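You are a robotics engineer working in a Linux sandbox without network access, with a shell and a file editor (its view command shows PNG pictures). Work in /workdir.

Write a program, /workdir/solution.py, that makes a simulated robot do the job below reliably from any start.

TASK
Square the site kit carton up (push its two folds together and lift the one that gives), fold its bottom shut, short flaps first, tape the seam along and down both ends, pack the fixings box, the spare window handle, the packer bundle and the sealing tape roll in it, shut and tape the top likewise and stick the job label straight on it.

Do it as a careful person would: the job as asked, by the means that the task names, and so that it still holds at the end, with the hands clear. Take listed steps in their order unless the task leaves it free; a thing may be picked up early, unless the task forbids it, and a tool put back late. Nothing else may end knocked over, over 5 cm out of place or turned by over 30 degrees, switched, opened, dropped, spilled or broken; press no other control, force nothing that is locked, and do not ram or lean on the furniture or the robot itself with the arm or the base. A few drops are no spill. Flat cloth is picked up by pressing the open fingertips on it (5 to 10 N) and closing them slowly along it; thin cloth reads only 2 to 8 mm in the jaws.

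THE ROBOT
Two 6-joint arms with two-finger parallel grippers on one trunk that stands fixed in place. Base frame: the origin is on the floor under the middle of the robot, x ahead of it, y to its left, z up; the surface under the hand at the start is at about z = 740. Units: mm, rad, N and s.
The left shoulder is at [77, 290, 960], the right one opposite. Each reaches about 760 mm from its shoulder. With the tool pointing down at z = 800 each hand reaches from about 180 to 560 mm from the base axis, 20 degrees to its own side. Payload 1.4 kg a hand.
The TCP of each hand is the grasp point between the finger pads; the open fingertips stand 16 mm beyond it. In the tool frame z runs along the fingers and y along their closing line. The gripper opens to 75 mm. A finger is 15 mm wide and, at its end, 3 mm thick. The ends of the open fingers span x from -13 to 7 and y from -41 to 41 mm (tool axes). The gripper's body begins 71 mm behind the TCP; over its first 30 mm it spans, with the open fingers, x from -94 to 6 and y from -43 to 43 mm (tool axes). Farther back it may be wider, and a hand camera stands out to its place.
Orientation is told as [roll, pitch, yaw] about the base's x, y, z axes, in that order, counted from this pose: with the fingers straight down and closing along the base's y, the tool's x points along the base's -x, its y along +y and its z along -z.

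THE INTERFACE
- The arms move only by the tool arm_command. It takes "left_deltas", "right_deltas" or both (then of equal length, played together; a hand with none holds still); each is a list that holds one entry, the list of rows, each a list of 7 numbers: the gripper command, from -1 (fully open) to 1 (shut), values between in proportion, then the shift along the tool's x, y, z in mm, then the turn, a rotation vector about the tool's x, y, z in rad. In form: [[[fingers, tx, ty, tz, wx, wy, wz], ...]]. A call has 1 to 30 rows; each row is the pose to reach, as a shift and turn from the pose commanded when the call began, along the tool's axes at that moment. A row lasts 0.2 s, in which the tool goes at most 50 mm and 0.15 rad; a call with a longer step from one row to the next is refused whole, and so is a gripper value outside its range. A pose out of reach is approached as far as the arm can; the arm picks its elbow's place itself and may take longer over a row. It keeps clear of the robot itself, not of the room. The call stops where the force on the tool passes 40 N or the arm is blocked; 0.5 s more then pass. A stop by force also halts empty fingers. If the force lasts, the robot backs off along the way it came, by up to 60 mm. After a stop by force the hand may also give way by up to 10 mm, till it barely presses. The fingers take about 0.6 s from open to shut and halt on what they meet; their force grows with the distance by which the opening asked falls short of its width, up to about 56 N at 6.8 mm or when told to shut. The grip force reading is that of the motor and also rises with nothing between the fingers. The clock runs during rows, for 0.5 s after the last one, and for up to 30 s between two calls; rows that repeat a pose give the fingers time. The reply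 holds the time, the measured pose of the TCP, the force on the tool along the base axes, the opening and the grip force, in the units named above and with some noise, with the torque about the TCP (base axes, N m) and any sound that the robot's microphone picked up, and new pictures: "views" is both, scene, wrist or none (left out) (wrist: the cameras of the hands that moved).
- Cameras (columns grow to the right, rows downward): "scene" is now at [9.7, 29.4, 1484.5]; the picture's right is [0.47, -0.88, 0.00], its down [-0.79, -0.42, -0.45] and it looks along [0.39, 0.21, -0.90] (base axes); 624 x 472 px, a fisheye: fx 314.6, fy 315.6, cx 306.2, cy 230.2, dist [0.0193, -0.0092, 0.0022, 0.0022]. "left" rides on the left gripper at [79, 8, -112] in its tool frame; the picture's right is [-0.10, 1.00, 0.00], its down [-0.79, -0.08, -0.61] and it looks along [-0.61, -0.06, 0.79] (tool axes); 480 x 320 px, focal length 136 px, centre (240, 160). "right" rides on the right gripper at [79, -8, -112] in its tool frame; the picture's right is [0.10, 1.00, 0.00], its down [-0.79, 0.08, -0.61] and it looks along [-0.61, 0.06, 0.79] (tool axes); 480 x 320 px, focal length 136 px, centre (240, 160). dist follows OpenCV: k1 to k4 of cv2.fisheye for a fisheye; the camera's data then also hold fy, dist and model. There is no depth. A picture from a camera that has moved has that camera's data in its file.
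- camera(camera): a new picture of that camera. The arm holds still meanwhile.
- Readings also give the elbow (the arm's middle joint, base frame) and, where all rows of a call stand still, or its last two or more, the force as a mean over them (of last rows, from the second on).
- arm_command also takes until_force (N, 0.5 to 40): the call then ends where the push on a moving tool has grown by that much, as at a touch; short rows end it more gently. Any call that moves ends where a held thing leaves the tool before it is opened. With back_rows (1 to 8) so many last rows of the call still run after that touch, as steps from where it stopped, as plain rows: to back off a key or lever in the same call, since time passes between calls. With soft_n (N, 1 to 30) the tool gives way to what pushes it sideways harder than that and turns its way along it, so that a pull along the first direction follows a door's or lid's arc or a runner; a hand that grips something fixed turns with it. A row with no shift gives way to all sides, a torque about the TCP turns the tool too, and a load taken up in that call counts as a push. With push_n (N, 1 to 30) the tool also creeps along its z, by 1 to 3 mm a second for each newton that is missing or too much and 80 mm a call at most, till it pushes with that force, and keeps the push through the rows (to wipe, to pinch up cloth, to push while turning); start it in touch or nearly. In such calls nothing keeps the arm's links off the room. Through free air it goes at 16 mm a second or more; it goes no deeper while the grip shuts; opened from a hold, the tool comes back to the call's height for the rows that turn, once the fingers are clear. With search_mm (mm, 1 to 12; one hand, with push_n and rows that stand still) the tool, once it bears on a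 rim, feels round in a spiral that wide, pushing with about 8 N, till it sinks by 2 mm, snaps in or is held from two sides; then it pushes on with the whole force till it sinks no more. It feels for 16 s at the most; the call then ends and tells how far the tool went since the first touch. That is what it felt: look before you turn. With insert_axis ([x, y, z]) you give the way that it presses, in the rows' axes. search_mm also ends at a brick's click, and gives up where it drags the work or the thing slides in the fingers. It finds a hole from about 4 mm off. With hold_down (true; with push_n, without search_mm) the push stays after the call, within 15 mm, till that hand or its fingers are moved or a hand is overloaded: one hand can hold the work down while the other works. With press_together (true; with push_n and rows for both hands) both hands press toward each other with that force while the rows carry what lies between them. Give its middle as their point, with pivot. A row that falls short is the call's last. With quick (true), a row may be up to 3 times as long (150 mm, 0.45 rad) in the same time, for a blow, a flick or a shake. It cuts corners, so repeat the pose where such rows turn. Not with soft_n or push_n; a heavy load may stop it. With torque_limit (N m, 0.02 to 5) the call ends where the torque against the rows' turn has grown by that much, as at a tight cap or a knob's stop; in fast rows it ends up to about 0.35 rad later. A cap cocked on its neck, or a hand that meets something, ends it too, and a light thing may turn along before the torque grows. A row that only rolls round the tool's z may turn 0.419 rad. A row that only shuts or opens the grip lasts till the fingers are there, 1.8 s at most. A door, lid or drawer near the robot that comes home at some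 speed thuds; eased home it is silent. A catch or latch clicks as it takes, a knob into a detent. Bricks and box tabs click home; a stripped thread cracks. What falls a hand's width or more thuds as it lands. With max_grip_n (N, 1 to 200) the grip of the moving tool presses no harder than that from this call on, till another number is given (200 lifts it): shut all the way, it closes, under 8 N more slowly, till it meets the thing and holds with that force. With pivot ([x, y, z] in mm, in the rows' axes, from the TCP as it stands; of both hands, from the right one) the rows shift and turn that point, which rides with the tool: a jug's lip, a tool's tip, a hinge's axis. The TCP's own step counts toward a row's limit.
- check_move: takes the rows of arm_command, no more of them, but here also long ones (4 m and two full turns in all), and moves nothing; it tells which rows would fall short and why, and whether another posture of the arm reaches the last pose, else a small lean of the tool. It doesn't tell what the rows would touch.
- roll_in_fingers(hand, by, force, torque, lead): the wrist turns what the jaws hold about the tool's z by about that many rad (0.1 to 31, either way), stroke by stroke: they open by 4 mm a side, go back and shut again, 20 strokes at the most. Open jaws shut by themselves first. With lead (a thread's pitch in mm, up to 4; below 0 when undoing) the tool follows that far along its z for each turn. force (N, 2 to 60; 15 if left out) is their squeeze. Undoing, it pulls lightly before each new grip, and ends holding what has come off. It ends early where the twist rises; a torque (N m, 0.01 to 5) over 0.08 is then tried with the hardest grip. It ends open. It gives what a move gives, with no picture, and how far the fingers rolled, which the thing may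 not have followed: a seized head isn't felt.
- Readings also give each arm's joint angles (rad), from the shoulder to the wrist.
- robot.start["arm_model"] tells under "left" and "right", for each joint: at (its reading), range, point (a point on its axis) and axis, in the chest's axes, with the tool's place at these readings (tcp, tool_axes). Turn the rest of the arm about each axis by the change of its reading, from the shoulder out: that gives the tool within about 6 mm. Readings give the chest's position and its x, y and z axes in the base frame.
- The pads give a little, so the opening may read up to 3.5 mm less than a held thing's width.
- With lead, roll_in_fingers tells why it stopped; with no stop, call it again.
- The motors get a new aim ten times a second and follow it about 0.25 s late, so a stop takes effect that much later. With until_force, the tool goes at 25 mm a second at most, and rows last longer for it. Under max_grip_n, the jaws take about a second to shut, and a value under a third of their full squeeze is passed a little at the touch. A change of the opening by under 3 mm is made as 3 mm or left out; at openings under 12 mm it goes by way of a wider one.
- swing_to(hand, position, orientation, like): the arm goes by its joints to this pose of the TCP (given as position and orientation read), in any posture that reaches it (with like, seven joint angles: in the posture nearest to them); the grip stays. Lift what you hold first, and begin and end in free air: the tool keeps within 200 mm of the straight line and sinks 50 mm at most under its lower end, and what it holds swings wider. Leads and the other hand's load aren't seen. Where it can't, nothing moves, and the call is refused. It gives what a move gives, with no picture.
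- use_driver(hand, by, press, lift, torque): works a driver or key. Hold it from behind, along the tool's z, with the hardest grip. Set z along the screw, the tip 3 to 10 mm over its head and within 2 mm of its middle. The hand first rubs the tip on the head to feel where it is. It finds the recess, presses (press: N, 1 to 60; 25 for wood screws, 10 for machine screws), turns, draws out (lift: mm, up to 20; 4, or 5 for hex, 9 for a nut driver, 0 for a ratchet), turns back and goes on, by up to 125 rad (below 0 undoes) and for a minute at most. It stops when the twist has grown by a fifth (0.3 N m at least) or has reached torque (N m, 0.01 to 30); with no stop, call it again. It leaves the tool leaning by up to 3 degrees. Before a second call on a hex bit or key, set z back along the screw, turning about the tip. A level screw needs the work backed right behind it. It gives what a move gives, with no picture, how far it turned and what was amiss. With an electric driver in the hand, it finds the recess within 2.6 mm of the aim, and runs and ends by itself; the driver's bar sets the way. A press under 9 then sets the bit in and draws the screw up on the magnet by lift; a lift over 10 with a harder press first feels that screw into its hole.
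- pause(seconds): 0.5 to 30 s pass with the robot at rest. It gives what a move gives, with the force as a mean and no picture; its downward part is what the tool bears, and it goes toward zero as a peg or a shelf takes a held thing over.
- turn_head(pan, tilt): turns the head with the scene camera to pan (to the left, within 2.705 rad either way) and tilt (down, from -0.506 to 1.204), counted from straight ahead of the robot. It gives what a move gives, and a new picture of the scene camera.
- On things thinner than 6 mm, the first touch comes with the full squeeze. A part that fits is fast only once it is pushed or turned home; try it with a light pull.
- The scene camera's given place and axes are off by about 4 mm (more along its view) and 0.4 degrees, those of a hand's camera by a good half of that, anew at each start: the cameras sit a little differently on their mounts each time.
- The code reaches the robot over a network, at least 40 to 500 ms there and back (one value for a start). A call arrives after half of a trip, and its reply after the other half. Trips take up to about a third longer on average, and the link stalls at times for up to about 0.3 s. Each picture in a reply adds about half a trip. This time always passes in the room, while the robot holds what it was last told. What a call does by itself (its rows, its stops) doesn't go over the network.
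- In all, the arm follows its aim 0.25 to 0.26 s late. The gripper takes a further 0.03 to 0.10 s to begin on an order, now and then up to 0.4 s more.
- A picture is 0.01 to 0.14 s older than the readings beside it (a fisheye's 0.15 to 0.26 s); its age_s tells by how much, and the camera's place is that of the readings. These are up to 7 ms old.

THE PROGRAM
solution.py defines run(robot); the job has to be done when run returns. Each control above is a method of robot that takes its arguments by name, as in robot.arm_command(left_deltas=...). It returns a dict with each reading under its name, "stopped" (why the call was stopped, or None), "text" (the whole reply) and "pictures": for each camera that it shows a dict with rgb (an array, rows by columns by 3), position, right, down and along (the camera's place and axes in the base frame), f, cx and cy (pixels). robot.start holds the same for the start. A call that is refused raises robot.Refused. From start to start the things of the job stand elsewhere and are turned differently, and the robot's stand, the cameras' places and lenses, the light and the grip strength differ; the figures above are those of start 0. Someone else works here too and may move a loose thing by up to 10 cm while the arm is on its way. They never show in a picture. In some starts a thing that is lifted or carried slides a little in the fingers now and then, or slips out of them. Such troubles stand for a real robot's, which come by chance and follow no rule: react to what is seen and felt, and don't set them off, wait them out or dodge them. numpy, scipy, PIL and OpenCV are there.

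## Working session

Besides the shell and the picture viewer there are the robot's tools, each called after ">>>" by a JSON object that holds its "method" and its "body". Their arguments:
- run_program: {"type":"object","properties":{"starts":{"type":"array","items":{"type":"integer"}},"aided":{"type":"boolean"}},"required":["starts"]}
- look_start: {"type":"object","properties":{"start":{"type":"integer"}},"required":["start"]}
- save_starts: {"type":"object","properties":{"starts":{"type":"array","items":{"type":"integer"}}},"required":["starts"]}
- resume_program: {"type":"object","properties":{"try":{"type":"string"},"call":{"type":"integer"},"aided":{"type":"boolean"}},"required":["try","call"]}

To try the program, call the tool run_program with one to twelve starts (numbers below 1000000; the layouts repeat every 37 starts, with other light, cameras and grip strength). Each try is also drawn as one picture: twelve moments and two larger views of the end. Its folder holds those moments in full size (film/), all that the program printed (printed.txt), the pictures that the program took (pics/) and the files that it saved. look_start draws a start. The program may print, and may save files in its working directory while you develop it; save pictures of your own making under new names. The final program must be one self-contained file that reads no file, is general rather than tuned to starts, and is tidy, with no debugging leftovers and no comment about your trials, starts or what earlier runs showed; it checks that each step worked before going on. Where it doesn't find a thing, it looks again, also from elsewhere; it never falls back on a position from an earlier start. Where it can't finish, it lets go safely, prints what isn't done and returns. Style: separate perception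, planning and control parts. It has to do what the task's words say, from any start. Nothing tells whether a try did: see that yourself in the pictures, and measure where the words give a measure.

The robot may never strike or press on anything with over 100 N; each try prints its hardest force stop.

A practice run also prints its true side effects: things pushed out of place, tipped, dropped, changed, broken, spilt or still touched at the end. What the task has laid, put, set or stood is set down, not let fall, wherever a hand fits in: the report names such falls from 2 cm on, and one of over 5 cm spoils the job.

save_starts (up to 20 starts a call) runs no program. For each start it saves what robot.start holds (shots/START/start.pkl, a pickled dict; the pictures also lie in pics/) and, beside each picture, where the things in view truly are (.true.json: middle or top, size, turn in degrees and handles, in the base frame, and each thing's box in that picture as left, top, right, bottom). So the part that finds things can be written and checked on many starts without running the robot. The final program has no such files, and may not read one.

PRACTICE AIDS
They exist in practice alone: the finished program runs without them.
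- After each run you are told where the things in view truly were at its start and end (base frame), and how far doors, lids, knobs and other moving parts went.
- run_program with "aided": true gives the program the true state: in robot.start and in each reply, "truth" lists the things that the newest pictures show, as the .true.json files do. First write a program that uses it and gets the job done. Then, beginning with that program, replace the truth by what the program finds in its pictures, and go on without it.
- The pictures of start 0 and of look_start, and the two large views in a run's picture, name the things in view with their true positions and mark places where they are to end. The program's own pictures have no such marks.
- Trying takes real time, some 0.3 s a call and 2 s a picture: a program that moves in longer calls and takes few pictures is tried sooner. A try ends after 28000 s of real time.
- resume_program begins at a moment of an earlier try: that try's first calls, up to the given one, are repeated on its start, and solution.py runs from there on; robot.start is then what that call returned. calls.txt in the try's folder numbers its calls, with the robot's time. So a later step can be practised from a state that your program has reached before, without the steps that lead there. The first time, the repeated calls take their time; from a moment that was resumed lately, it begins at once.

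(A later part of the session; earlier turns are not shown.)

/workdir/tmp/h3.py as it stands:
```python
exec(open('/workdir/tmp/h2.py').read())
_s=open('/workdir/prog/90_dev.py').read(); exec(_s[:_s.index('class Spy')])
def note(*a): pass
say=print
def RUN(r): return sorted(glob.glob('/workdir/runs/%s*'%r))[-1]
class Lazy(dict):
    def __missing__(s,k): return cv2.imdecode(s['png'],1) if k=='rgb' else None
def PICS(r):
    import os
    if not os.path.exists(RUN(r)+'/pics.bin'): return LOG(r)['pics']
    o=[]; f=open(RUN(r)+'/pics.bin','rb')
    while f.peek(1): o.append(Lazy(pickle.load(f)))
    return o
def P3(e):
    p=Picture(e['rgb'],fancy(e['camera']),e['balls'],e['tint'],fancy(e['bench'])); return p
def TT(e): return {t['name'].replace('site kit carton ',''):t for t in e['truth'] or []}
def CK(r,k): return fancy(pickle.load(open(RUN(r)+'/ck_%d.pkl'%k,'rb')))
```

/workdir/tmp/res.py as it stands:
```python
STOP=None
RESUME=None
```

```bash
cd /workdir; cat build.sh; ls prog; ls runs | grep '^102'; ls runs/102_start667; cat tmp/h2.py | head -60; cat tmp/v2.py | head -40; cat prog/9*.py
```

```text
#!/bin/sh
# build.sh final | build.sh dev [STOP [RUN CK]]
if [ "$1" = final ]; then cat prog/[0-8]*.py | grep -v "^ *note(" > solution.py; python3 -m py_compile solution.py; exit; fi
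python3 - "$@" <<'P' > tmp/res.py
import sys,glob,pickle
print('STOP=%s'%(sys.argv[2] if len(sys.argv)>2 else None))
if len(sys.argv)>4:
    r=sorted(glob.glob('runs/%s*'%sys.argv[3]))[-1]; b=open(r+'/ck_%s.pkl'%sys.argv[4],'rb').read()
    print('RESUME=%r'%b); print(r,'call',pickle.loads(b)['n'],file=sys.stderr)
else: print('RESUME=None')
P
cat prog/[0-9]*.py tmp/res.py > solution.py; python3 -m py_compile solution.py
00_head.py
10_geometry.py
20_arm.py
30_things.py
40_camera.py
45_moves.py
50_plan.py
60_control.py
65_skills.py
70_job.py
90_dev.py
95_exp.py
102_start667
102_start668
102_start671
102_start672
102_start673
102_start675
102_start676
102_start679
102_start680
102_start682
102_start685
102_start686
calls.txt
ck_0.pkl
ck_1.pkl
ck_10.pkl
ck_11.pkl
ck_12.pkl
ck_13.pkl
ck_14.pkl
ck_15.pkl
ck_16.pkl
ck_17.pkl
ck_18.pkl
ck_2.pkl
ck_3.pkl
ck_4.pkl
ck_5.pkl
ck_6.pkl
ck_7.pkl
ck_8.pkl
ck_9.pkl
film
film.png
log.pkl
notes.txt
pics
pics.bin
printed.txt
solution.py
import pickle, sys, glob, json, time
from PIL import Image
for f in sorted(glob.glob('/workdir/prog/[0-8]*.py')): exec(compile(open(f).read(),f,'exec'))
np.set_printoptions(precision=2, suppress=True, linewidth=160)
def LOG(r): return pickle.load(open(sorted(glob.glob('/workdir/runs/%s*'%r))[-1]+'/log.pkl','rb'))
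def save(ims,cols,name='/workdir/tmp/m.png'):
    H=max(i.shape[0] for i in ims); W=max(i.shape[1] for i in ims); ims=[np.pad(i,((0,H-i.shape[0]),(0,W-i.shape[1]),(0,0))) for i in ims]
    while len(ims)%cols: ims.append(ims[0]*0)
    Image.fromarray(np.vstack([np.hstack(ims[i:i+cols]) for i in range(0,len(ims),cols)])).save(name)
def text(im,s,y=12): cv2.putText(im,s,(2,y),0,.42,(255,0,255),1); return im
def rect(pic,c,yaw,z,w,h,mm=0.5,cam=None,grid=20):
    cam=cam or Camera.of(pic); u,v=np.meshgrid(np.arange(-w/2,w/2,mm),-np.arange(-h/2,h/2,mm))
    P=np.array([c[0],c[1],z])+u[...,None]*heading(yaw)+v[...,None]*heading(yaw+90); uv=cam.project(P).astype(np.float32)
    im=cv2.remap(pic['rgb'],uv[...,0],uv[...,1],cv2.INTER_CUBIC)
    if grid:
        for x in np.arange(-400,401,grid):
            for y in np.arange(-400,401,grid): cv2.circle(im,(int((x+w/2)/mm),int((h/2-y)/mm)),1 if x or y else 2,(0,0,255),-1)
    return im
def TR(e): return {t['name'].replace('site kit carton ',''):t for t in e['truth']}
def balls_of(last):
    B=[]
    for h in SIDE:
        R=Rotation.from_euler('xyz',last[h+'_orientation']).as_matrix()@TOOL_DOWN
        B.append(arm_balls(h,inverse(h,Pose(np.array(last[h+'_position']),R)),hand_balls(last[h+'_opening'])))
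    return np.vstack(B)
def PIC(e):
    cam=Camera.of(e['pic']); B=balls_of(e['last']); B=B[np.linalg.norm(B[:,:3]-cam.pose.p,axis=1)>B[:,3]+40]
    return Picture(e['pic']['rgb'],cam,B)
KINDS={'fixings box':FIXINGS,'spare window handle':HANDLE,'packer bundle':BUNDLE,'sealing tape roll':ROLL,'red tape gun':GUN,'job label':FEEDER,'leaflet':LEAFLET}
def true_things(T):
    o={}
    for n,k in KINDS.items():
        if n in T: t=T[n]; o[k.name]=Thing(k,Spot(*t['centre'][:2],t['yaw']+(90 if k in(FEEDER,LEAFLET) else 0)))
    if 'inside' in T: t=T['inside']; p=np.array(t['top'])+42*heading(t['yaw']+90); o['carton']=Thing(LYING,Spot(p[0],p[1],t['yaw']),(2.,))
    return o
def draw(pic,things,S=2,box=None):
    im=cv2.resize(np.clip(pic.rgb,0,255).astype(np.uint8),None,fx=S,fy=S,interpolation=cv2.INTER_CUBIC)
    for t in things:
        so=t.solids(); o=Outline(pic,so,solids_of([u for u in things if u is not t and u.kind is not BENCH]))
        if not len(o.solid): continue
        n,e,ok=find_edges(pic,o,so,pic.camera,3); px=pic.camera.project(o.places(so)); ok&=np.linalg.norm(px-e,axis=1)<1.6
        for p,k in zip(px,ok): cv2.circle(im,tuple(((p+0.5)*S-0.5).round().astype(int)),1 if S>2 else 0,(0,0,255) if k else (255,0,0),-1)
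    return im if box is None else im[box[1]*S:box[3]*S,box[0]*S:box[2]*S]
exec(open('/workdir/tmp/h3.py').read())
# v2.py cols scale crop RUN:n ...  (first scene picture at or after n)
cols=int(sys.argv[1]); S=float(sys.argv[2]); x0,y0,x1,y1=map(int,sys.argv[3].split(',')); ims=[]; C={}
for a in sys.argv[4:]:
    r,n=a.split(':'); P=C[r]=C.get(r) or PICS(r); e=[e for e in P if e['n']>=int(n) and e['cam']=='scene'][0]
    ims.append(text(cv2.resize(np.ascontiguousarray(e['rgb'][y0:y1,x0:x1]),None,fx=S,fy=S,interpolation=cv2.INTER_CUBIC),r[-3:]+' '+str(e['n'])))
save(ims,cols)
import pickle, traceback, time
np.set_printoptions(precision=1, suppress=True, linewidth=170)
ALLKINDS={k:v for k,v in list(globals().items()) if isinstance(v,Kind)}
ALLKINDS.update({"EDGE%d"%i:k for i,k in enumerate(ON_EDGE)})
def plain(x):
    if isinstance(x,Kind): return ('#kind',[k for k,v in ALLKINDS.items() if v is x][0])
    if isinstance(x,tuple) and hasattr(x,'_fields'): return ('#nt',type(x).__name__,[plain(v) for v in x])
    if isinstance(x,Camera): return ('#cam',plain(x.pose),x.focal,x.centre,x.distortion)
    if isinstance(x,dict): return {k:plain(v) for k,v in x.items() if k not in ('pictures','robot','arms','eyes','skills','arm_model','text')}
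    if isinstance(x,(list,tuple)): return type(x)(plain(v) for v in x)
    return x
def fancy(x):
    if isinstance(x,tuple) and len(x) and isinstance(x[0],str) and x[0][:1]=='#':
        if x[0]=='#kind': return ALLKINDS[x[1]]
        if x[0]=='#cam': return Camera(fancy(x[1]),*x[2:])
        return globals()[x[1]](*[fancy(v) for v in x[2]])
    if isinstance(x,dict): return {k:fancy(v) for k,v in x.items()}
    if isinstance(x,(list,tuple)): return type(x)(fancy(v) for v in x)
    return x
class Spy:
    def __init__(s,robot): s.r=robot; s.start=robot.start; s.Refused=robot.Refused; s.n=0; s.T={}; s.calls=[]; s.pics=[]; s.notes=[]; s.job=None; s.raw=None
    def __getattr__(s,name):
        def call(**k):
            r=getattr(s.r,name)(**k); s.n+=1; s.raw=r
            for t in r.get('truth') or []: s.T[t['name'].replace('site kit carton ','')]=t
            if 'left_position' in r:
                import sys; f=sys._getframe(1); st=[]
                while f: st.append('%s:%d'%(f.f_code.co_name,f.f_lineno)); f=f.f_back
                s.calls.append(dict(told=s.job and plain(dict(s.job.arms.told)),n=s.n,name=name,stack=st[:8],reply=plain({a:b for a,b in r.items() if a!='truth'})))
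            return r
        return call
SPY=None
def note(*a):
    SPY.notes.append('#%d '%SPY.n+' '.join('%.2f'%x if isinstance(x,float) else str(x) for x in a))
def say(*a): note(*a); print(SPY.notes[-1])
_take=Eyes.take
def take(self,name):
    p,g=_take(self,name); j=SPY.job
    flush()
    SPY.pics.append(dict(n=SPY.n,cam=name,png=cv2.imencode('.png',np.asarray(SPY.raw['pictures'][name]['rgb'],np.uint8),[cv2.IMWRITE_PNG_COMPRESSION,1])[1],picture=p,given=plain(g),things=plain(j.things),bench=plain(j.bench),truth=SPY.raw.get('truth'),step=SPY.step,q={h:self.arms.joints(h) for h in SIDE},read=plain({h:self.arms.read(h) for h in SIDE}),cal=plain(self.arms.calibration)))
    return p,g
Eyes.take=take
def state(job): return plain(dict(job=vars(job),A=vars(job.arms),E=vars(job.eyes),n=SPY.n,T=SPY.T))
def flush():
    while SPY.pics:
        e=SPY.pics.pop()
        with open('pics.bin','ab') as f: pickle.dump(dict(e,picture=None,camera=plain(e['picture'].camera),balls=e['picture'].arms,tint=e['picture'].tint),f)
def dump():
    flush(); pickle.dump(dict(calls=SPY.calls,notes=SPY.notes),open('log.pkl','wb')); open('notes.txt','w').write('\n'.join(SPY.notes)+'\n')
def run(robot):
    global SPY
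    SPY=Spy(robot); job=SPY.job=Job(SPY); at=None; SPY.step=''
    if RESUME:
        d=fancy(pickle.loads(RESUME)); vars(job).update(d['job']); vars(job.arms).update(d['A']); vars(job.eyes).update(d['E']); SPY.n=d['n']; SPY.T=d['T']; at=d['at']; job.eyes.bench=job.bench
    try:
        for k,(name,step) in enumerate(dev_steps(job)):
            if at is not None and k<=at: continue
            SPY.step=name; t0=time.process_time(); job.attempt(step,TRIES); note('== %d %s'%(k,name),'cpu',time.process_time()-t0,'clock',job.arms.reply['clock'])
            try: pickle.dump(dict(state(job),at=k),open('ck_%d.pkl'%k,'wb'))
            except Exception as e: say('no checkpoint',repr(e))
            if STOP is not None and k>=STOP: break
        say('ended after',k,name)
    except Exception as e:
        say('FAILED in',k,name,repr(e)); note(traceback.format_exc()); print(traceback.format_exc().splitlines()[-3])
    finally: dump()
TRIES=4
def dev_steps(job): return job.steps()
_follow=Skills.follow
def follow(self,paths,step=6.0,stay=0):
    n=max(len(p) for p in paths.values())
    if SPY.step not in FILM or n<7 or n>15: return _follow(self,paths,step,stay)
    for k in range(0,n,2):
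        m=_follow(self,{h:p[min(k,len(p)-1):k+2] for h,p in paths.items()},step,stay if k>=n-2 else 0)
        SPY.job.eyes.take('scene')
    return m
Skills.follow=follow
FILM=[]
_go=Taping.go
def go(self,*a,**k):
    r=_go(self,*a,**k)
    SPY.k=SPY.k+1 if 'k' in vars(SPY) else 1
    if SNAP and SPY.k%SNAP==0: SPY.job.eyes.take('scene')
    return r
Taping.go=go
SNAP=0

_bend=Skills.bend_flaps
def bend(self,on_flap,*a):
    f=self.follow; k=[0]
    def fo(*a,**kw):
        r=f(*a,**kw); k[0]+=1
        if BSNAP and k[0]%BSNAP==0: SPY.job.eyes.take('scene')
        return r
    self.follow=fo
    try: return _bend(self,on_flap,*a)
    finally: del self.follow
Skills.bend_flaps=bend
BSNAP=0
```

```bash
cd /workdir; n=$(grep -n "^class Arms" solution.py | cut -d: -f1); sed -n "$n,+330p" solution.py
```

```text
class Arms:
    """Moves the hands to true poses, making up for their errors and for their softness."""

    def __init__(self, robot):
        self.robot = robot
        self.reply = robot.start
        self.calibration = {hand: Calibration.of(np.zeros(15)) for hand in SIDE}
        self.told = {hand: self.read(hand) for hand in SIDE}
        self.asked = {hand: min(self.opening(hand), WIDE_OPEN) for hand in SIDE}
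        self.load = dict.fromkeys(SIDE, NOTHING)
        self.trim = {hand: np.zeros(3) for hand in SIDE}
        self.unsure = set(SIDE)  # hands whose commanded pose is not known exactly
        self.heard = ""

    def read(self, hand):
        turn = Rotation.from_euler("xyz", self.reply[hand + "_orientation"]).as_matrix()
        return Pose(np.array(self.reply[hand + "_position"], float), turn @ TOOL_DOWN)

    def opening(self, hand):
        return float(self.reply[hand + "_opening"])

    def squeeze(self, hand):
        return float(self.reply[hand + "_gripper_force"])

    def joints(self, hand):
        return inverse(hand, self.read(hand))

    def pose(self, hand):
        return self.calibration[hand].tool(hand, self.joints(hand))

    def tip(self, hand):
        return point(self.pose(hand), *FINGERTIP)

    def on_tool(self, hand):
        return np.vstack([self.load[hand].balls, hand_balls(max(self.opening(hand), 0.0))])

    def balls(self, hand):
        return arm_balls(hand, inverse(hand, self.pose(hand)), self.on_tool(hand))

    def sag(self, hand, pose):
        weight, centre, _ = self.load[hand]
        return give(hand, inverse(hand, pose), point(pose, *centre)) @ (weight * UP)

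    def bend(self, hand):
        """How far each joint is from where it is told to be, beyond its sag, in dead bands."""
        return (inverse(hand, self.told[hand]) - self.joints(hand) - self.sag(hand, self.pose(hand))) * 1000 / FRICTION

    def order(self, hand, aim):
        """The pose to command for an aim. If it lay too far off, the arm would count as blocked."""
        q = self.calibration[hand].readings(hand, Pose(aim.pose.p + self.trim[hand], aim.pose.R))
        bend = give(hand, inverse(hand, aim.pose), aim.point) @ aim.force
        lag = np.linalg.norm(forward(hand, q + bend).p - forward(hand, q).p)
        bend *= min(1.0, (45 + 4.2 * np.linalg.norm(aim.force)) / max(lag, 1.0))
        return forward(hand, within_limits(q + self.sag(hand, aim.pose) + bend))

    def row(self, hand, pose):
        p, R = self.told[hand]
        return [1 - 2 * self.asked[hand] / WIDE_OPEN, *(R.T @ (pose.p - p)).tolist(),
                *turn_between(R, pose.R).tolist()]

    def play(self, rows, **options):
        """A row that falls short ends its call. If that is by little, the rest are played on."""
        while rows:
            rows = [dict(self.told), *(row for last, goal in zip([self.told, *rows], rows)
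                                       for row in paced(last, goal, 48.0, 0.145))]
            self.reply = self.robot.arm_command(**options, **{
                hand + "_deltas": [[self.row(hand, row[hand]) for row in rows[1:31]]] for hand in rows[1]})
            self.heard += " " + str(self.reply.get("heard") or "")
            if self.reply["stopped"]:
                self.told, self.unsure = {hand: self.read(hand) for hand in SIDE}, set(SIDE)
                raise Trouble(self.reply["stopped"])
            shorts = shortfalls(self.reply)
            last = min((short.row for short in shorts.values()), default=len(rows[1:31]))
            self.told.update(rows[last])
            for hand, short in shorts.items():
                self.told[hand] = stopped_at(rows[last - 1][hand], rows[last][hand], short)
                self.unsure.add(hand)
            for hand, short in shorts.items():
                expect(short.mm < 20 and short.rad < 0.1, f"the {hand} hand falls short ({short.why})")
            rows = rows[last + 1:]

    def move(self, step=20.0, turn=0.1, stay=0, **paths):
        """Takes each hand through its list of aims, in straight lines and in step with the other."""
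        last, rows = self.told, []
        for k in range(max(len(path) for path in paths.values())):
            goal = {hand: self.order(hand, path[min(k, len(path) - 1)]) for hand, path in paths.items()}
            rows += [{hand: reachable(hand, pose) for hand, pose in row.items()}
                     for row in paced(last, goal, step, turn)]
            last = goal
        self.play(rows + rows[-1:] * stay)

    def reached(self, hand, aim):
        """Where the point of the tool is that the aim is about."""
        return point(self.pose(hand), *aim.pose.R.T @ (aim.point - aim.pose.p))

    def strain_toward(self, hand, aim):
        """Goes to an aim, but upward only while the hand keeps up, or it would count as blocked."""
        goal = self.order(hand, aim)
        for row in paced(self.told, {hand: goal}, 5.0, 0.05):
            spare = max(self.told[hand].p[2], self.read(hand).p[2] + MOST_LAG) - row[hand].p[2]
            self.play([{hand: reachable(hand, raised(row[hand], min(spare, 0.0)))}])
        self.trim[hand][2] += self.told[hand].p[2] - goal.p[2]

    def settle(self, hand, aim, tries=4, tolerance=1.5, against=None, step=6.0, tethered=False):
        """Goes to an aim and trims out what friction leaves, but not along the way it pushes."""
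        against = unit(aim.force) if aim.force.any() else against
        for _ in range(tries):
            if tethered:
                self.strain_toward(hand, aim)
            else:
                self.move(step, 0.05, 1, **{hand: [aim]})
            miss = aim.point - self.reached(hand, aim)
            if against is not None:
                miss -= (miss @ against) * against
            if np.linalg.norm(miss) < tolerance:
                break
            self.trim[hand] = np.clip(self.trim[hand] + np.clip(0.6 * miss, -6, 6), -25, 25)
        return self.reached(hand, aim)

    def feel(self, hand, aim, way, far, step=4.0):
        """Steps from an aim along a way until the tool, once under way, no longer follows.
        Gives where that is."""
        last, gains = self.reached(hand, aim), []
        for distance in np.arange(8, far + 20, step):
            here = self.settle(hand, aim.shifted(distance * way), 1, 0.0, way)
            gains.append((here - last) @ way / step)
            if max(gains[-2:]) < 0.3 and max(gains) > 0.6:
                return here
            last = here
        raise Trouble(f"the {hand} hand feels nothing where it should")

    def wait(self, seconds):
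        self.reply = self.robot.pause(seconds=seconds)

    def relax(self):
        """Stops pushing, unless a stop has seen to that."""
        self.trim = {hand: np.zeros(3) for hand in SIDE}
        if not self.reply["stopped"]:
            with contextlib.suppress(Trouble):
                self.move(8.0, **{hand: [Aim(self.pose(hand))] for hand in SIDE})

    def back_off(self, hand):
        """Draws a hand back along its fingers and a little up, as far as it can go."""
        p, R = self.pose(hand)
        with contextlib.suppress(Trouble):
            self.move(8.0, **{hand: [Aim(Pose(p + up * UP - back * R[:, 2], R)) for up, back in ((15, 5), (20, 45))]})

    def fingers(self, force=200.0, **openings):
        if any(abs(self.asked[hand] - opening) > 1 for hand, opening in openings.items()):
            self.asked.update(openings)
            self.play([{hand: self.told[hand] for hand in openings}] * 7, max_grip_n=force)

    def travel(self, hand, goal, boxes):
        """Goes by the joints to a pose, keeping clear of the boxes and of the other arm."""
        room = functools.partial(leeways, hand, on_tool=self.on_tool(hand), boxes=boxes,
                                 other_arm=self.balls(OTHER[hand]), load=self.load[hand])
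        self.trim[hand] = np.zeros(3)
        if hand in self.unsure or np.abs(self.bend(hand)).max() > 3.5:
            with contextlib.suppress(self.robot.Refused):
                self.swing(hand, self.pose(hand))
        here = within_limits(inverse(hand, self.pose(hand)))
        ways = (route(hand, here, within_limits(inverse(hand, goal)), room, margin) for margin in (30.0, 18.0, 10.0))
        way = next(filter(None, ways), None)
        expect(way, f"the {hand} hand finds no free way")
        path = []
        for q in way:
            count = int(np.abs(q - here).max() / 0.11) + 2
            shares = [*np.linspace(0, 1, count + 1)[1:-1], 1 - 0.4 / count, 1]
            path += [Aim(forward(hand, here + (q - here) * share)) for share in shares]
            here = q
        self.move(25.0 if self.load[hand].weight else 45.0, 0.14, 1, **{hand: path})

    def swing(self, hand, goal):
        """Lets the robot find the way, which also makes the commanded pose known exactly."""
        pose = self.order(hand, Aim(goal))
        self.reply = self.robot.swing_to(
            hand=hand, position=pose.p.tolist(), like=np.insert(inverse(hand, pose), 2, 0.0).tolist(),
            orientation=Rotation.from_matrix(pose.R @ TOOL_DOWN).as_euler("xyz").tolist())
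        self.told[hand] = pose
        self.unsure.discard(hand)

    def at_rest(self, hand):
        return np.linalg.norm(self.pose(hand).p - resting(hand).p) < 40

    def rest(self, boxes, hands=tuple(SIDE)):
        for hand in hands:
            if not self.at_rest(hand):
                self.travel(hand, resting(hand), boxes)


class Eyes:
    """Takes pictures, with the cameras' places set right."""

    AHEAD = -0.12

    def __init__(self, robot, arms):
        self.robot, self.arms = robot, arms
        self.tints, self.pan, self.head_error, self.bench = {}, None, BASE, None

    def take(self, name):
        data = self.robot.camera(camera=name)["pictures"][name]
        camera = Camera.of(data)
        balls = np.vstack([self.arms.balls(hand) for hand in SIDE])
        given = camera.pose
        if name in SIDE:
            camera.pose = compose(compose(self.arms.pose(name), seen_from(self.arms.read(name), given)),
                                  self.arms.calibration[name].mount)
        away = np.linalg.norm(balls[:, :3] - camera.pose.p, axis=1) > balls[:, 3] + 60
        picture = Picture(data["rgb"], camera, balls[away], self.tints.get(name), self.bench)
        self.tints[name] = picture.tint
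        return picture, given

    def wrist(self, hand):
        return self.take(hand)[0]

    def sighting(self, hand):
        picture, given = self.take(hand)
        return picture, self.arms.joints(hand), seen_from(self.arms.read(hand), given)

    def head(self, pan=AHEAD):
        if pan != self.pan:
            self.robot.turn_head(pan=pan, tilt=1.05)
            self.pan = pan
        picture, given = self.take("scene")
        picture.camera = picture.camera.at(compose(given, self.head_error))
        return picture

    def find_bench(self):
        """Finds the bench, and by it the head camera's error."""
        self.head_error, self.bench = BASE, None
        for pan in (self.AHEAD, -0.5, 0.3):
            picture = self.head(pan)
            given = picture.camera.pose
            bench, fit = fit_bench(picture)
            if fits(fit):
                self.head_error, self.bench = seen_from(given, picture.camera.pose), bench
                return bench
        raise Trouble("the bench is not seen")


class Skills:
    """The motions that touch things. Each begins with the hands at its first aims, in free air."""

    def __init__(self, arms):
        self.arms = arms

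    def miss(self, paths):
        """How far the worse hand is from the end of its path."""
        return max(np.linalg.norm(self.arms.reached(hand, path[-1]) - path[-1].point)
                   for hand, path in paths.items())

    def follow(self, paths, step=6.0, stay=0):
        self.arms.move(step, 0.06, stay, **paths)
        return self.miss(paths)

    def holds(self, hand):
        return self.arms.asked[hand] == 0 and self.arms.opening(hand) > 9

    def grip(self, hand, thing, grasp):
        arms, grip, pose = self.arms, GRIPS[thing.kind], compose(thing.frame, grasp)
        for height, tries in ((50, 1), (43, 1), (36, 1), (22, 1), (10, 1), (0, 2)):
            over = arms.settle(hand, Aim(above(pose, height)), tries, tries - 1.0, step=8)[2] - pose.p[2] - height
            expect(height > 10 or over < 11, f"the fingers land on the {thing.kind.name}")
        arms.fingers(grip.force, **{hand: 0.0})
        expect(self.holds(hand) and arms.opening(hand) < grip.width + 12 + 10 * lean_of(grasp),
               f"the {thing.kind.name} is not in the jaws")
        arms.load[hand] = Load(grip.weight, balance_point(thing.kind, grasp), carried(thing, grasp))

    def lift(self, hand, height):
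        pose = self.arms.pose(hand)
        self.arms.move(6.0, stay=1, **{hand: [Aim(raised(pose, 15))]})
        self.arms.move(12.0, stay=1, **{hand: [Aim(above(pose, height))]})

    def slide(self, hand, thing, grasp, spot):
        """Moves a gripped thing along the bench, which bears half of its weight."""
        arms = self.arms
        arms.load[hand] = arms.load[hand]._replace(weight=arms.load[hand].weight / 2)
        path = [Aim(compose(pose_of(between(thing.spot, spot, share)), grasp)) for share in np.linspace(0, 1, 9)]
        self.follow({hand: path}, 8, 1)
        arms.settle(hand, path[-1], 6, 4.0, UP)
        arms.load[hand] = NOTHING
        arms.trim[hand] = np.zeros(3)
        arms.move(4.0, stay=1, **{hand: [Aim(arms.pose(hand))]})
        arms.fingers(**{hand: jaws_for(thing.kind, grasp)})
        arms.move(10.0, **{hand: [Aim(above(arms.pose(hand), HOVER))]})

    def lower(self, hand, pose, height):
        """Lowers a held thing to a pose and hands its weight over. Gives how far it stays above."""
        arms, load = self.arms, self.arms.load[hand]
        arms.settle(hand, Aim(above(pose, height)), 3)
        arms.trim[hand][2] = 0.0
        arms.settle(hand, Aim(raised(pose, 12)), 2, step=10, against=UP)
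        arms.load[hand] = load._replace(weight=0.0)
        for down in (1, 3, 6):
            over = arms.settle(hand, Aim(pose, -down * UP), 1, step=4)[2] - pose.p[2]
            if over < 3:
                break
        else:
            arms.move(4.0, stay=1, **{hand: [Aim(raised(pose, over))]})
        arms.load[hand] = load
        return over

    def set_down(self, hand, pose, height, aside=(0, 0, 0)):
        """From a height above the pose, and a step aside each time that something is in the way."""
        arms = self.arms
        for n, leeway in enumerate((14, 14, 44)):
            place = Pose(pose.p + n * np.array(aside), pose.R)
            if self.lower(hand, place, height) < leeway:
                break
        else:
            arms.move(10.0, **{hand: [Aim(above(place, height)), Aim(lofted(hand, above(place, height)))]})
            raise Trouble(f"what the {hand} hand holds does not go down")
        self.let_go(hand, 8 if height > HOVER else 18)
        arms.move(10.0, **{hand: [Aim(above(place, height))]})

    def set_on_edge(self, hand, pose, height):
        self.lower(hand, pose, height)
        self.let_go(hand, WIDE_OPEN)
        under, away = out_from_under(pose)
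        self.arms.settle(hand, under, 3, step=4)
        self.follow({hand: [away]})

    def let_go(self, hand, by):
        """Opens the jaws a little, and again if the thing has turned and jams between them."""
        for _ in range(3):
            self.arms.fingers(**{hand: min(self.arms.opening(hand) + by, WIDE_OPEN)})
            if self.arms.squeeze(hand) < 2.5:
                break
        self.arms.load[hand] = NOTHING

    def drag(self, drag):
```

```bash
cd /workdir; cat tmp/h3.py | head -40; grep -n "^def with_roller" -A22 solution.py; grep -n "^def seam_slope" -A8 solution.py; grep -n "^def rim" -A8 solution.py; grep -n "^ROLLER\|^TO_END\|^TAPING_GRASP\|^CARD\|^ON_END\|^UPSIDE\|^UPRIGHT\|^WALL\|^TO_SIDE\|^FLAP\|^LENGTH\|^HEIGHT" solution.py; sed -n '/^def carton_kind/,/^UPRIGHT/p' solution.py | head -90; grep -n "note(" prog/65_skills.py
```

```text
exec(open('/workdir/tmp/h2.py').read())
_s=open('/workdir/prog/90_dev.py').read(); exec(_s[:_s.index('class Spy')])
def note(*a): pass
say=print
def RUN(r): return sorted(glob.glob('/workdir/runs/%s*'%r))[-1]
class Lazy(dict):
    def __missing__(s,k): return cv2.imdecode(s['png'],1) if k=='rgb' else None
def PICS(r):
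    import os
    if not os.path.exists(RUN(r)+'/pics.bin'): return LOG(r)['pics']
    o=[]; f=open(RUN(r)+'/pics.bin','rb')
    while f.peek(1): o.append(Lazy(pickle.load(f)))
    return o
def P3(e):
    p=Picture(e['rgb'],fancy(e['camera']),e['balls'],e['tint'],fancy(e['bench'])); return p
def TT(e): return {t['name'].replace('site kit carton ',''):t for t in e['truth'] or []}
def CK(r,k): return fancy(pickle.load(open(RUN(r)+'/ck_%d.pkl'%k,'rb')))
1221:def with_roller(carton, place, slope, force=NO_FORCE):
1222-    """The roller's middle at a place in the rim's frame, the handle at a slope above the seam."""
1223-    nose = np.array([cos(slope), 0, -sin(slope)])
1224-    gun = np.array([nose, cross(-Y, nose), -Y]).T
1225-    tool = compose(Pose(np.array(place, float) - gun @ ROLLER, gun), TAPING_GRASP)
1226-    return Aim(compose(rim(carton), tool), rim(carton).R @ force, point(rim(carton), *place))
1227-
1228-
1229-def seam_slope(x):
1230-    return float(np.interp(x, (-55, 78), (43, 84)))
1231-
1232-
1233-# Picking things up. For each: its width, where it may be gripped along it, the middle of its
1234-# section there, how far the fingertips stay above its base, how far the jaws may lean, the hardest
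1235-# grip that it takes, and its weight.
1236-
1237-Grip = namedtuple("Grip", "width xs y z above lean force weight")
1238-GRIPS = {FIXINGS: Grip(50.0, (0, -18, 18, -36, 36), 0.0, 16.0, 7.0, 16.0, 20.0, 1.5),
1239-         HANDLE: Grip(13.0, (18, 36, 52), -7.0, 9.0, 3.0, 24.0, 45.0, 1.5),
1240-         BUNDLE: Grip(29.0, (0, -18, 18, -34, 34), 0.0, 12.0, 7.0, 18.0, 25.0, 0.6),
1241-         ROLL: Grip(54.0, (0,), 0.0, 10.0, 6.0, 0.0, 18.0, 0.4),
1242-         GUN: Grip(23.0, (-62,), -16.5, 29.0, 10.0, 45.0, 200.0, 5.3),
1243-         PLATE_UP: Grip(23.0, (-72,), 16.5, 27.0, 8.0, 0.0, 200.0, 5.3)}
1229:def seam_slope(x):
1230-    return float(np.interp(x, (-55, 78), (43, 84)))
1231-
1232-
1233-# Picking things up. For each: its width, where it may be gripped along it, the middle of its
1234-# section there, how far the fingertips stay above its base, how far the jaws may lean, the hardest
1235-# grip that it takes, and its weight.
1236-
1237-Grip = namedtuple("Grip", "width xs y z above lean force weight")
515:def rim(carton):
516-    """The frame in the middle of a standing carton, at the height of its long flaps' hinges."""
517-    return pose_of(carton.spot, TABLE + WALL_MIDDLE[carton.kind] + HEIGHT / 2)
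518-
519-
520-def is_flat(thing):
521-    return thing.kind is LYING and thing.angles[0] < 12
522-
523-
388:LENGTH, WIDTH, HEIGHT, FLAP, CARD = 220.0, 150.0, 96.0, 74.5, 3.5
444:TO_END, TO_SIDE = LENGTH / 2 + CARD, WIDTH / 2 + CARD
446:UPSIDE_DOWN = Kind("carton", functools.partial(standing_carton, TO_FLAP_EDGES), EITHER_END)
447:ON_END = rigid("carton", range(-90, 90, 10),
449:UPRIGHT = Kind("carton", functools.partial(standing_carton, TO_SHUT_FACE), EITHER_END)
450:WALL_MIDDLE = {UPSIDE_DOWN: TO_FLAP_EDGES, UPRIGHT: TO_SHUT_FACE}
1217:ROLLER, ROLLER_RADIUS = np.array([141.5, -50.5, 29.0]), 12.0
1218:TAPING_GRASP = Pose(np.array([-55.0, -16.5, 26.0]), tool_axes(leaning(15, 0), -Y))
14:        note('follow',{h:(self.arms.reached(h,p[-1])-p[-1].point).round().tolist() for h,p in paths.items()})
26:        note('grip',thing.kind.name,arms.opening(hand),arms.pose(hand).p-pose.p)
72:            note('caught',arms.pose(hand).p-pose.p)
76:        note('set',arms.opening(hand),arms.pose(hand).p-pose.p)
123:        note('folds',met)
136:            note('span',np.linalg.norm(self.arms.tip("right") - self.arms.tip("left")))
164:        note('pinch',self.arms.opening(hand))
194:            note('cage',lifted,arms.opening('left'),arms.pose('left').p-by_the_flap(hold,in_line).pose.p)
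208:            note('spread',spread())
230:                note('bend',angle,np.array(list(pushes.values())),np.array([angle-bent[h] for h in SIDE]))
256:            note('label pinch',arms.opening(hand))
289:        note('tape',np.array([x,y,z,slope]),force,'miss',rim(self.carton).R.T@(here-aim.point),self.arms.reply.get('heard') or '')
298:        note('felt',way,error)
```

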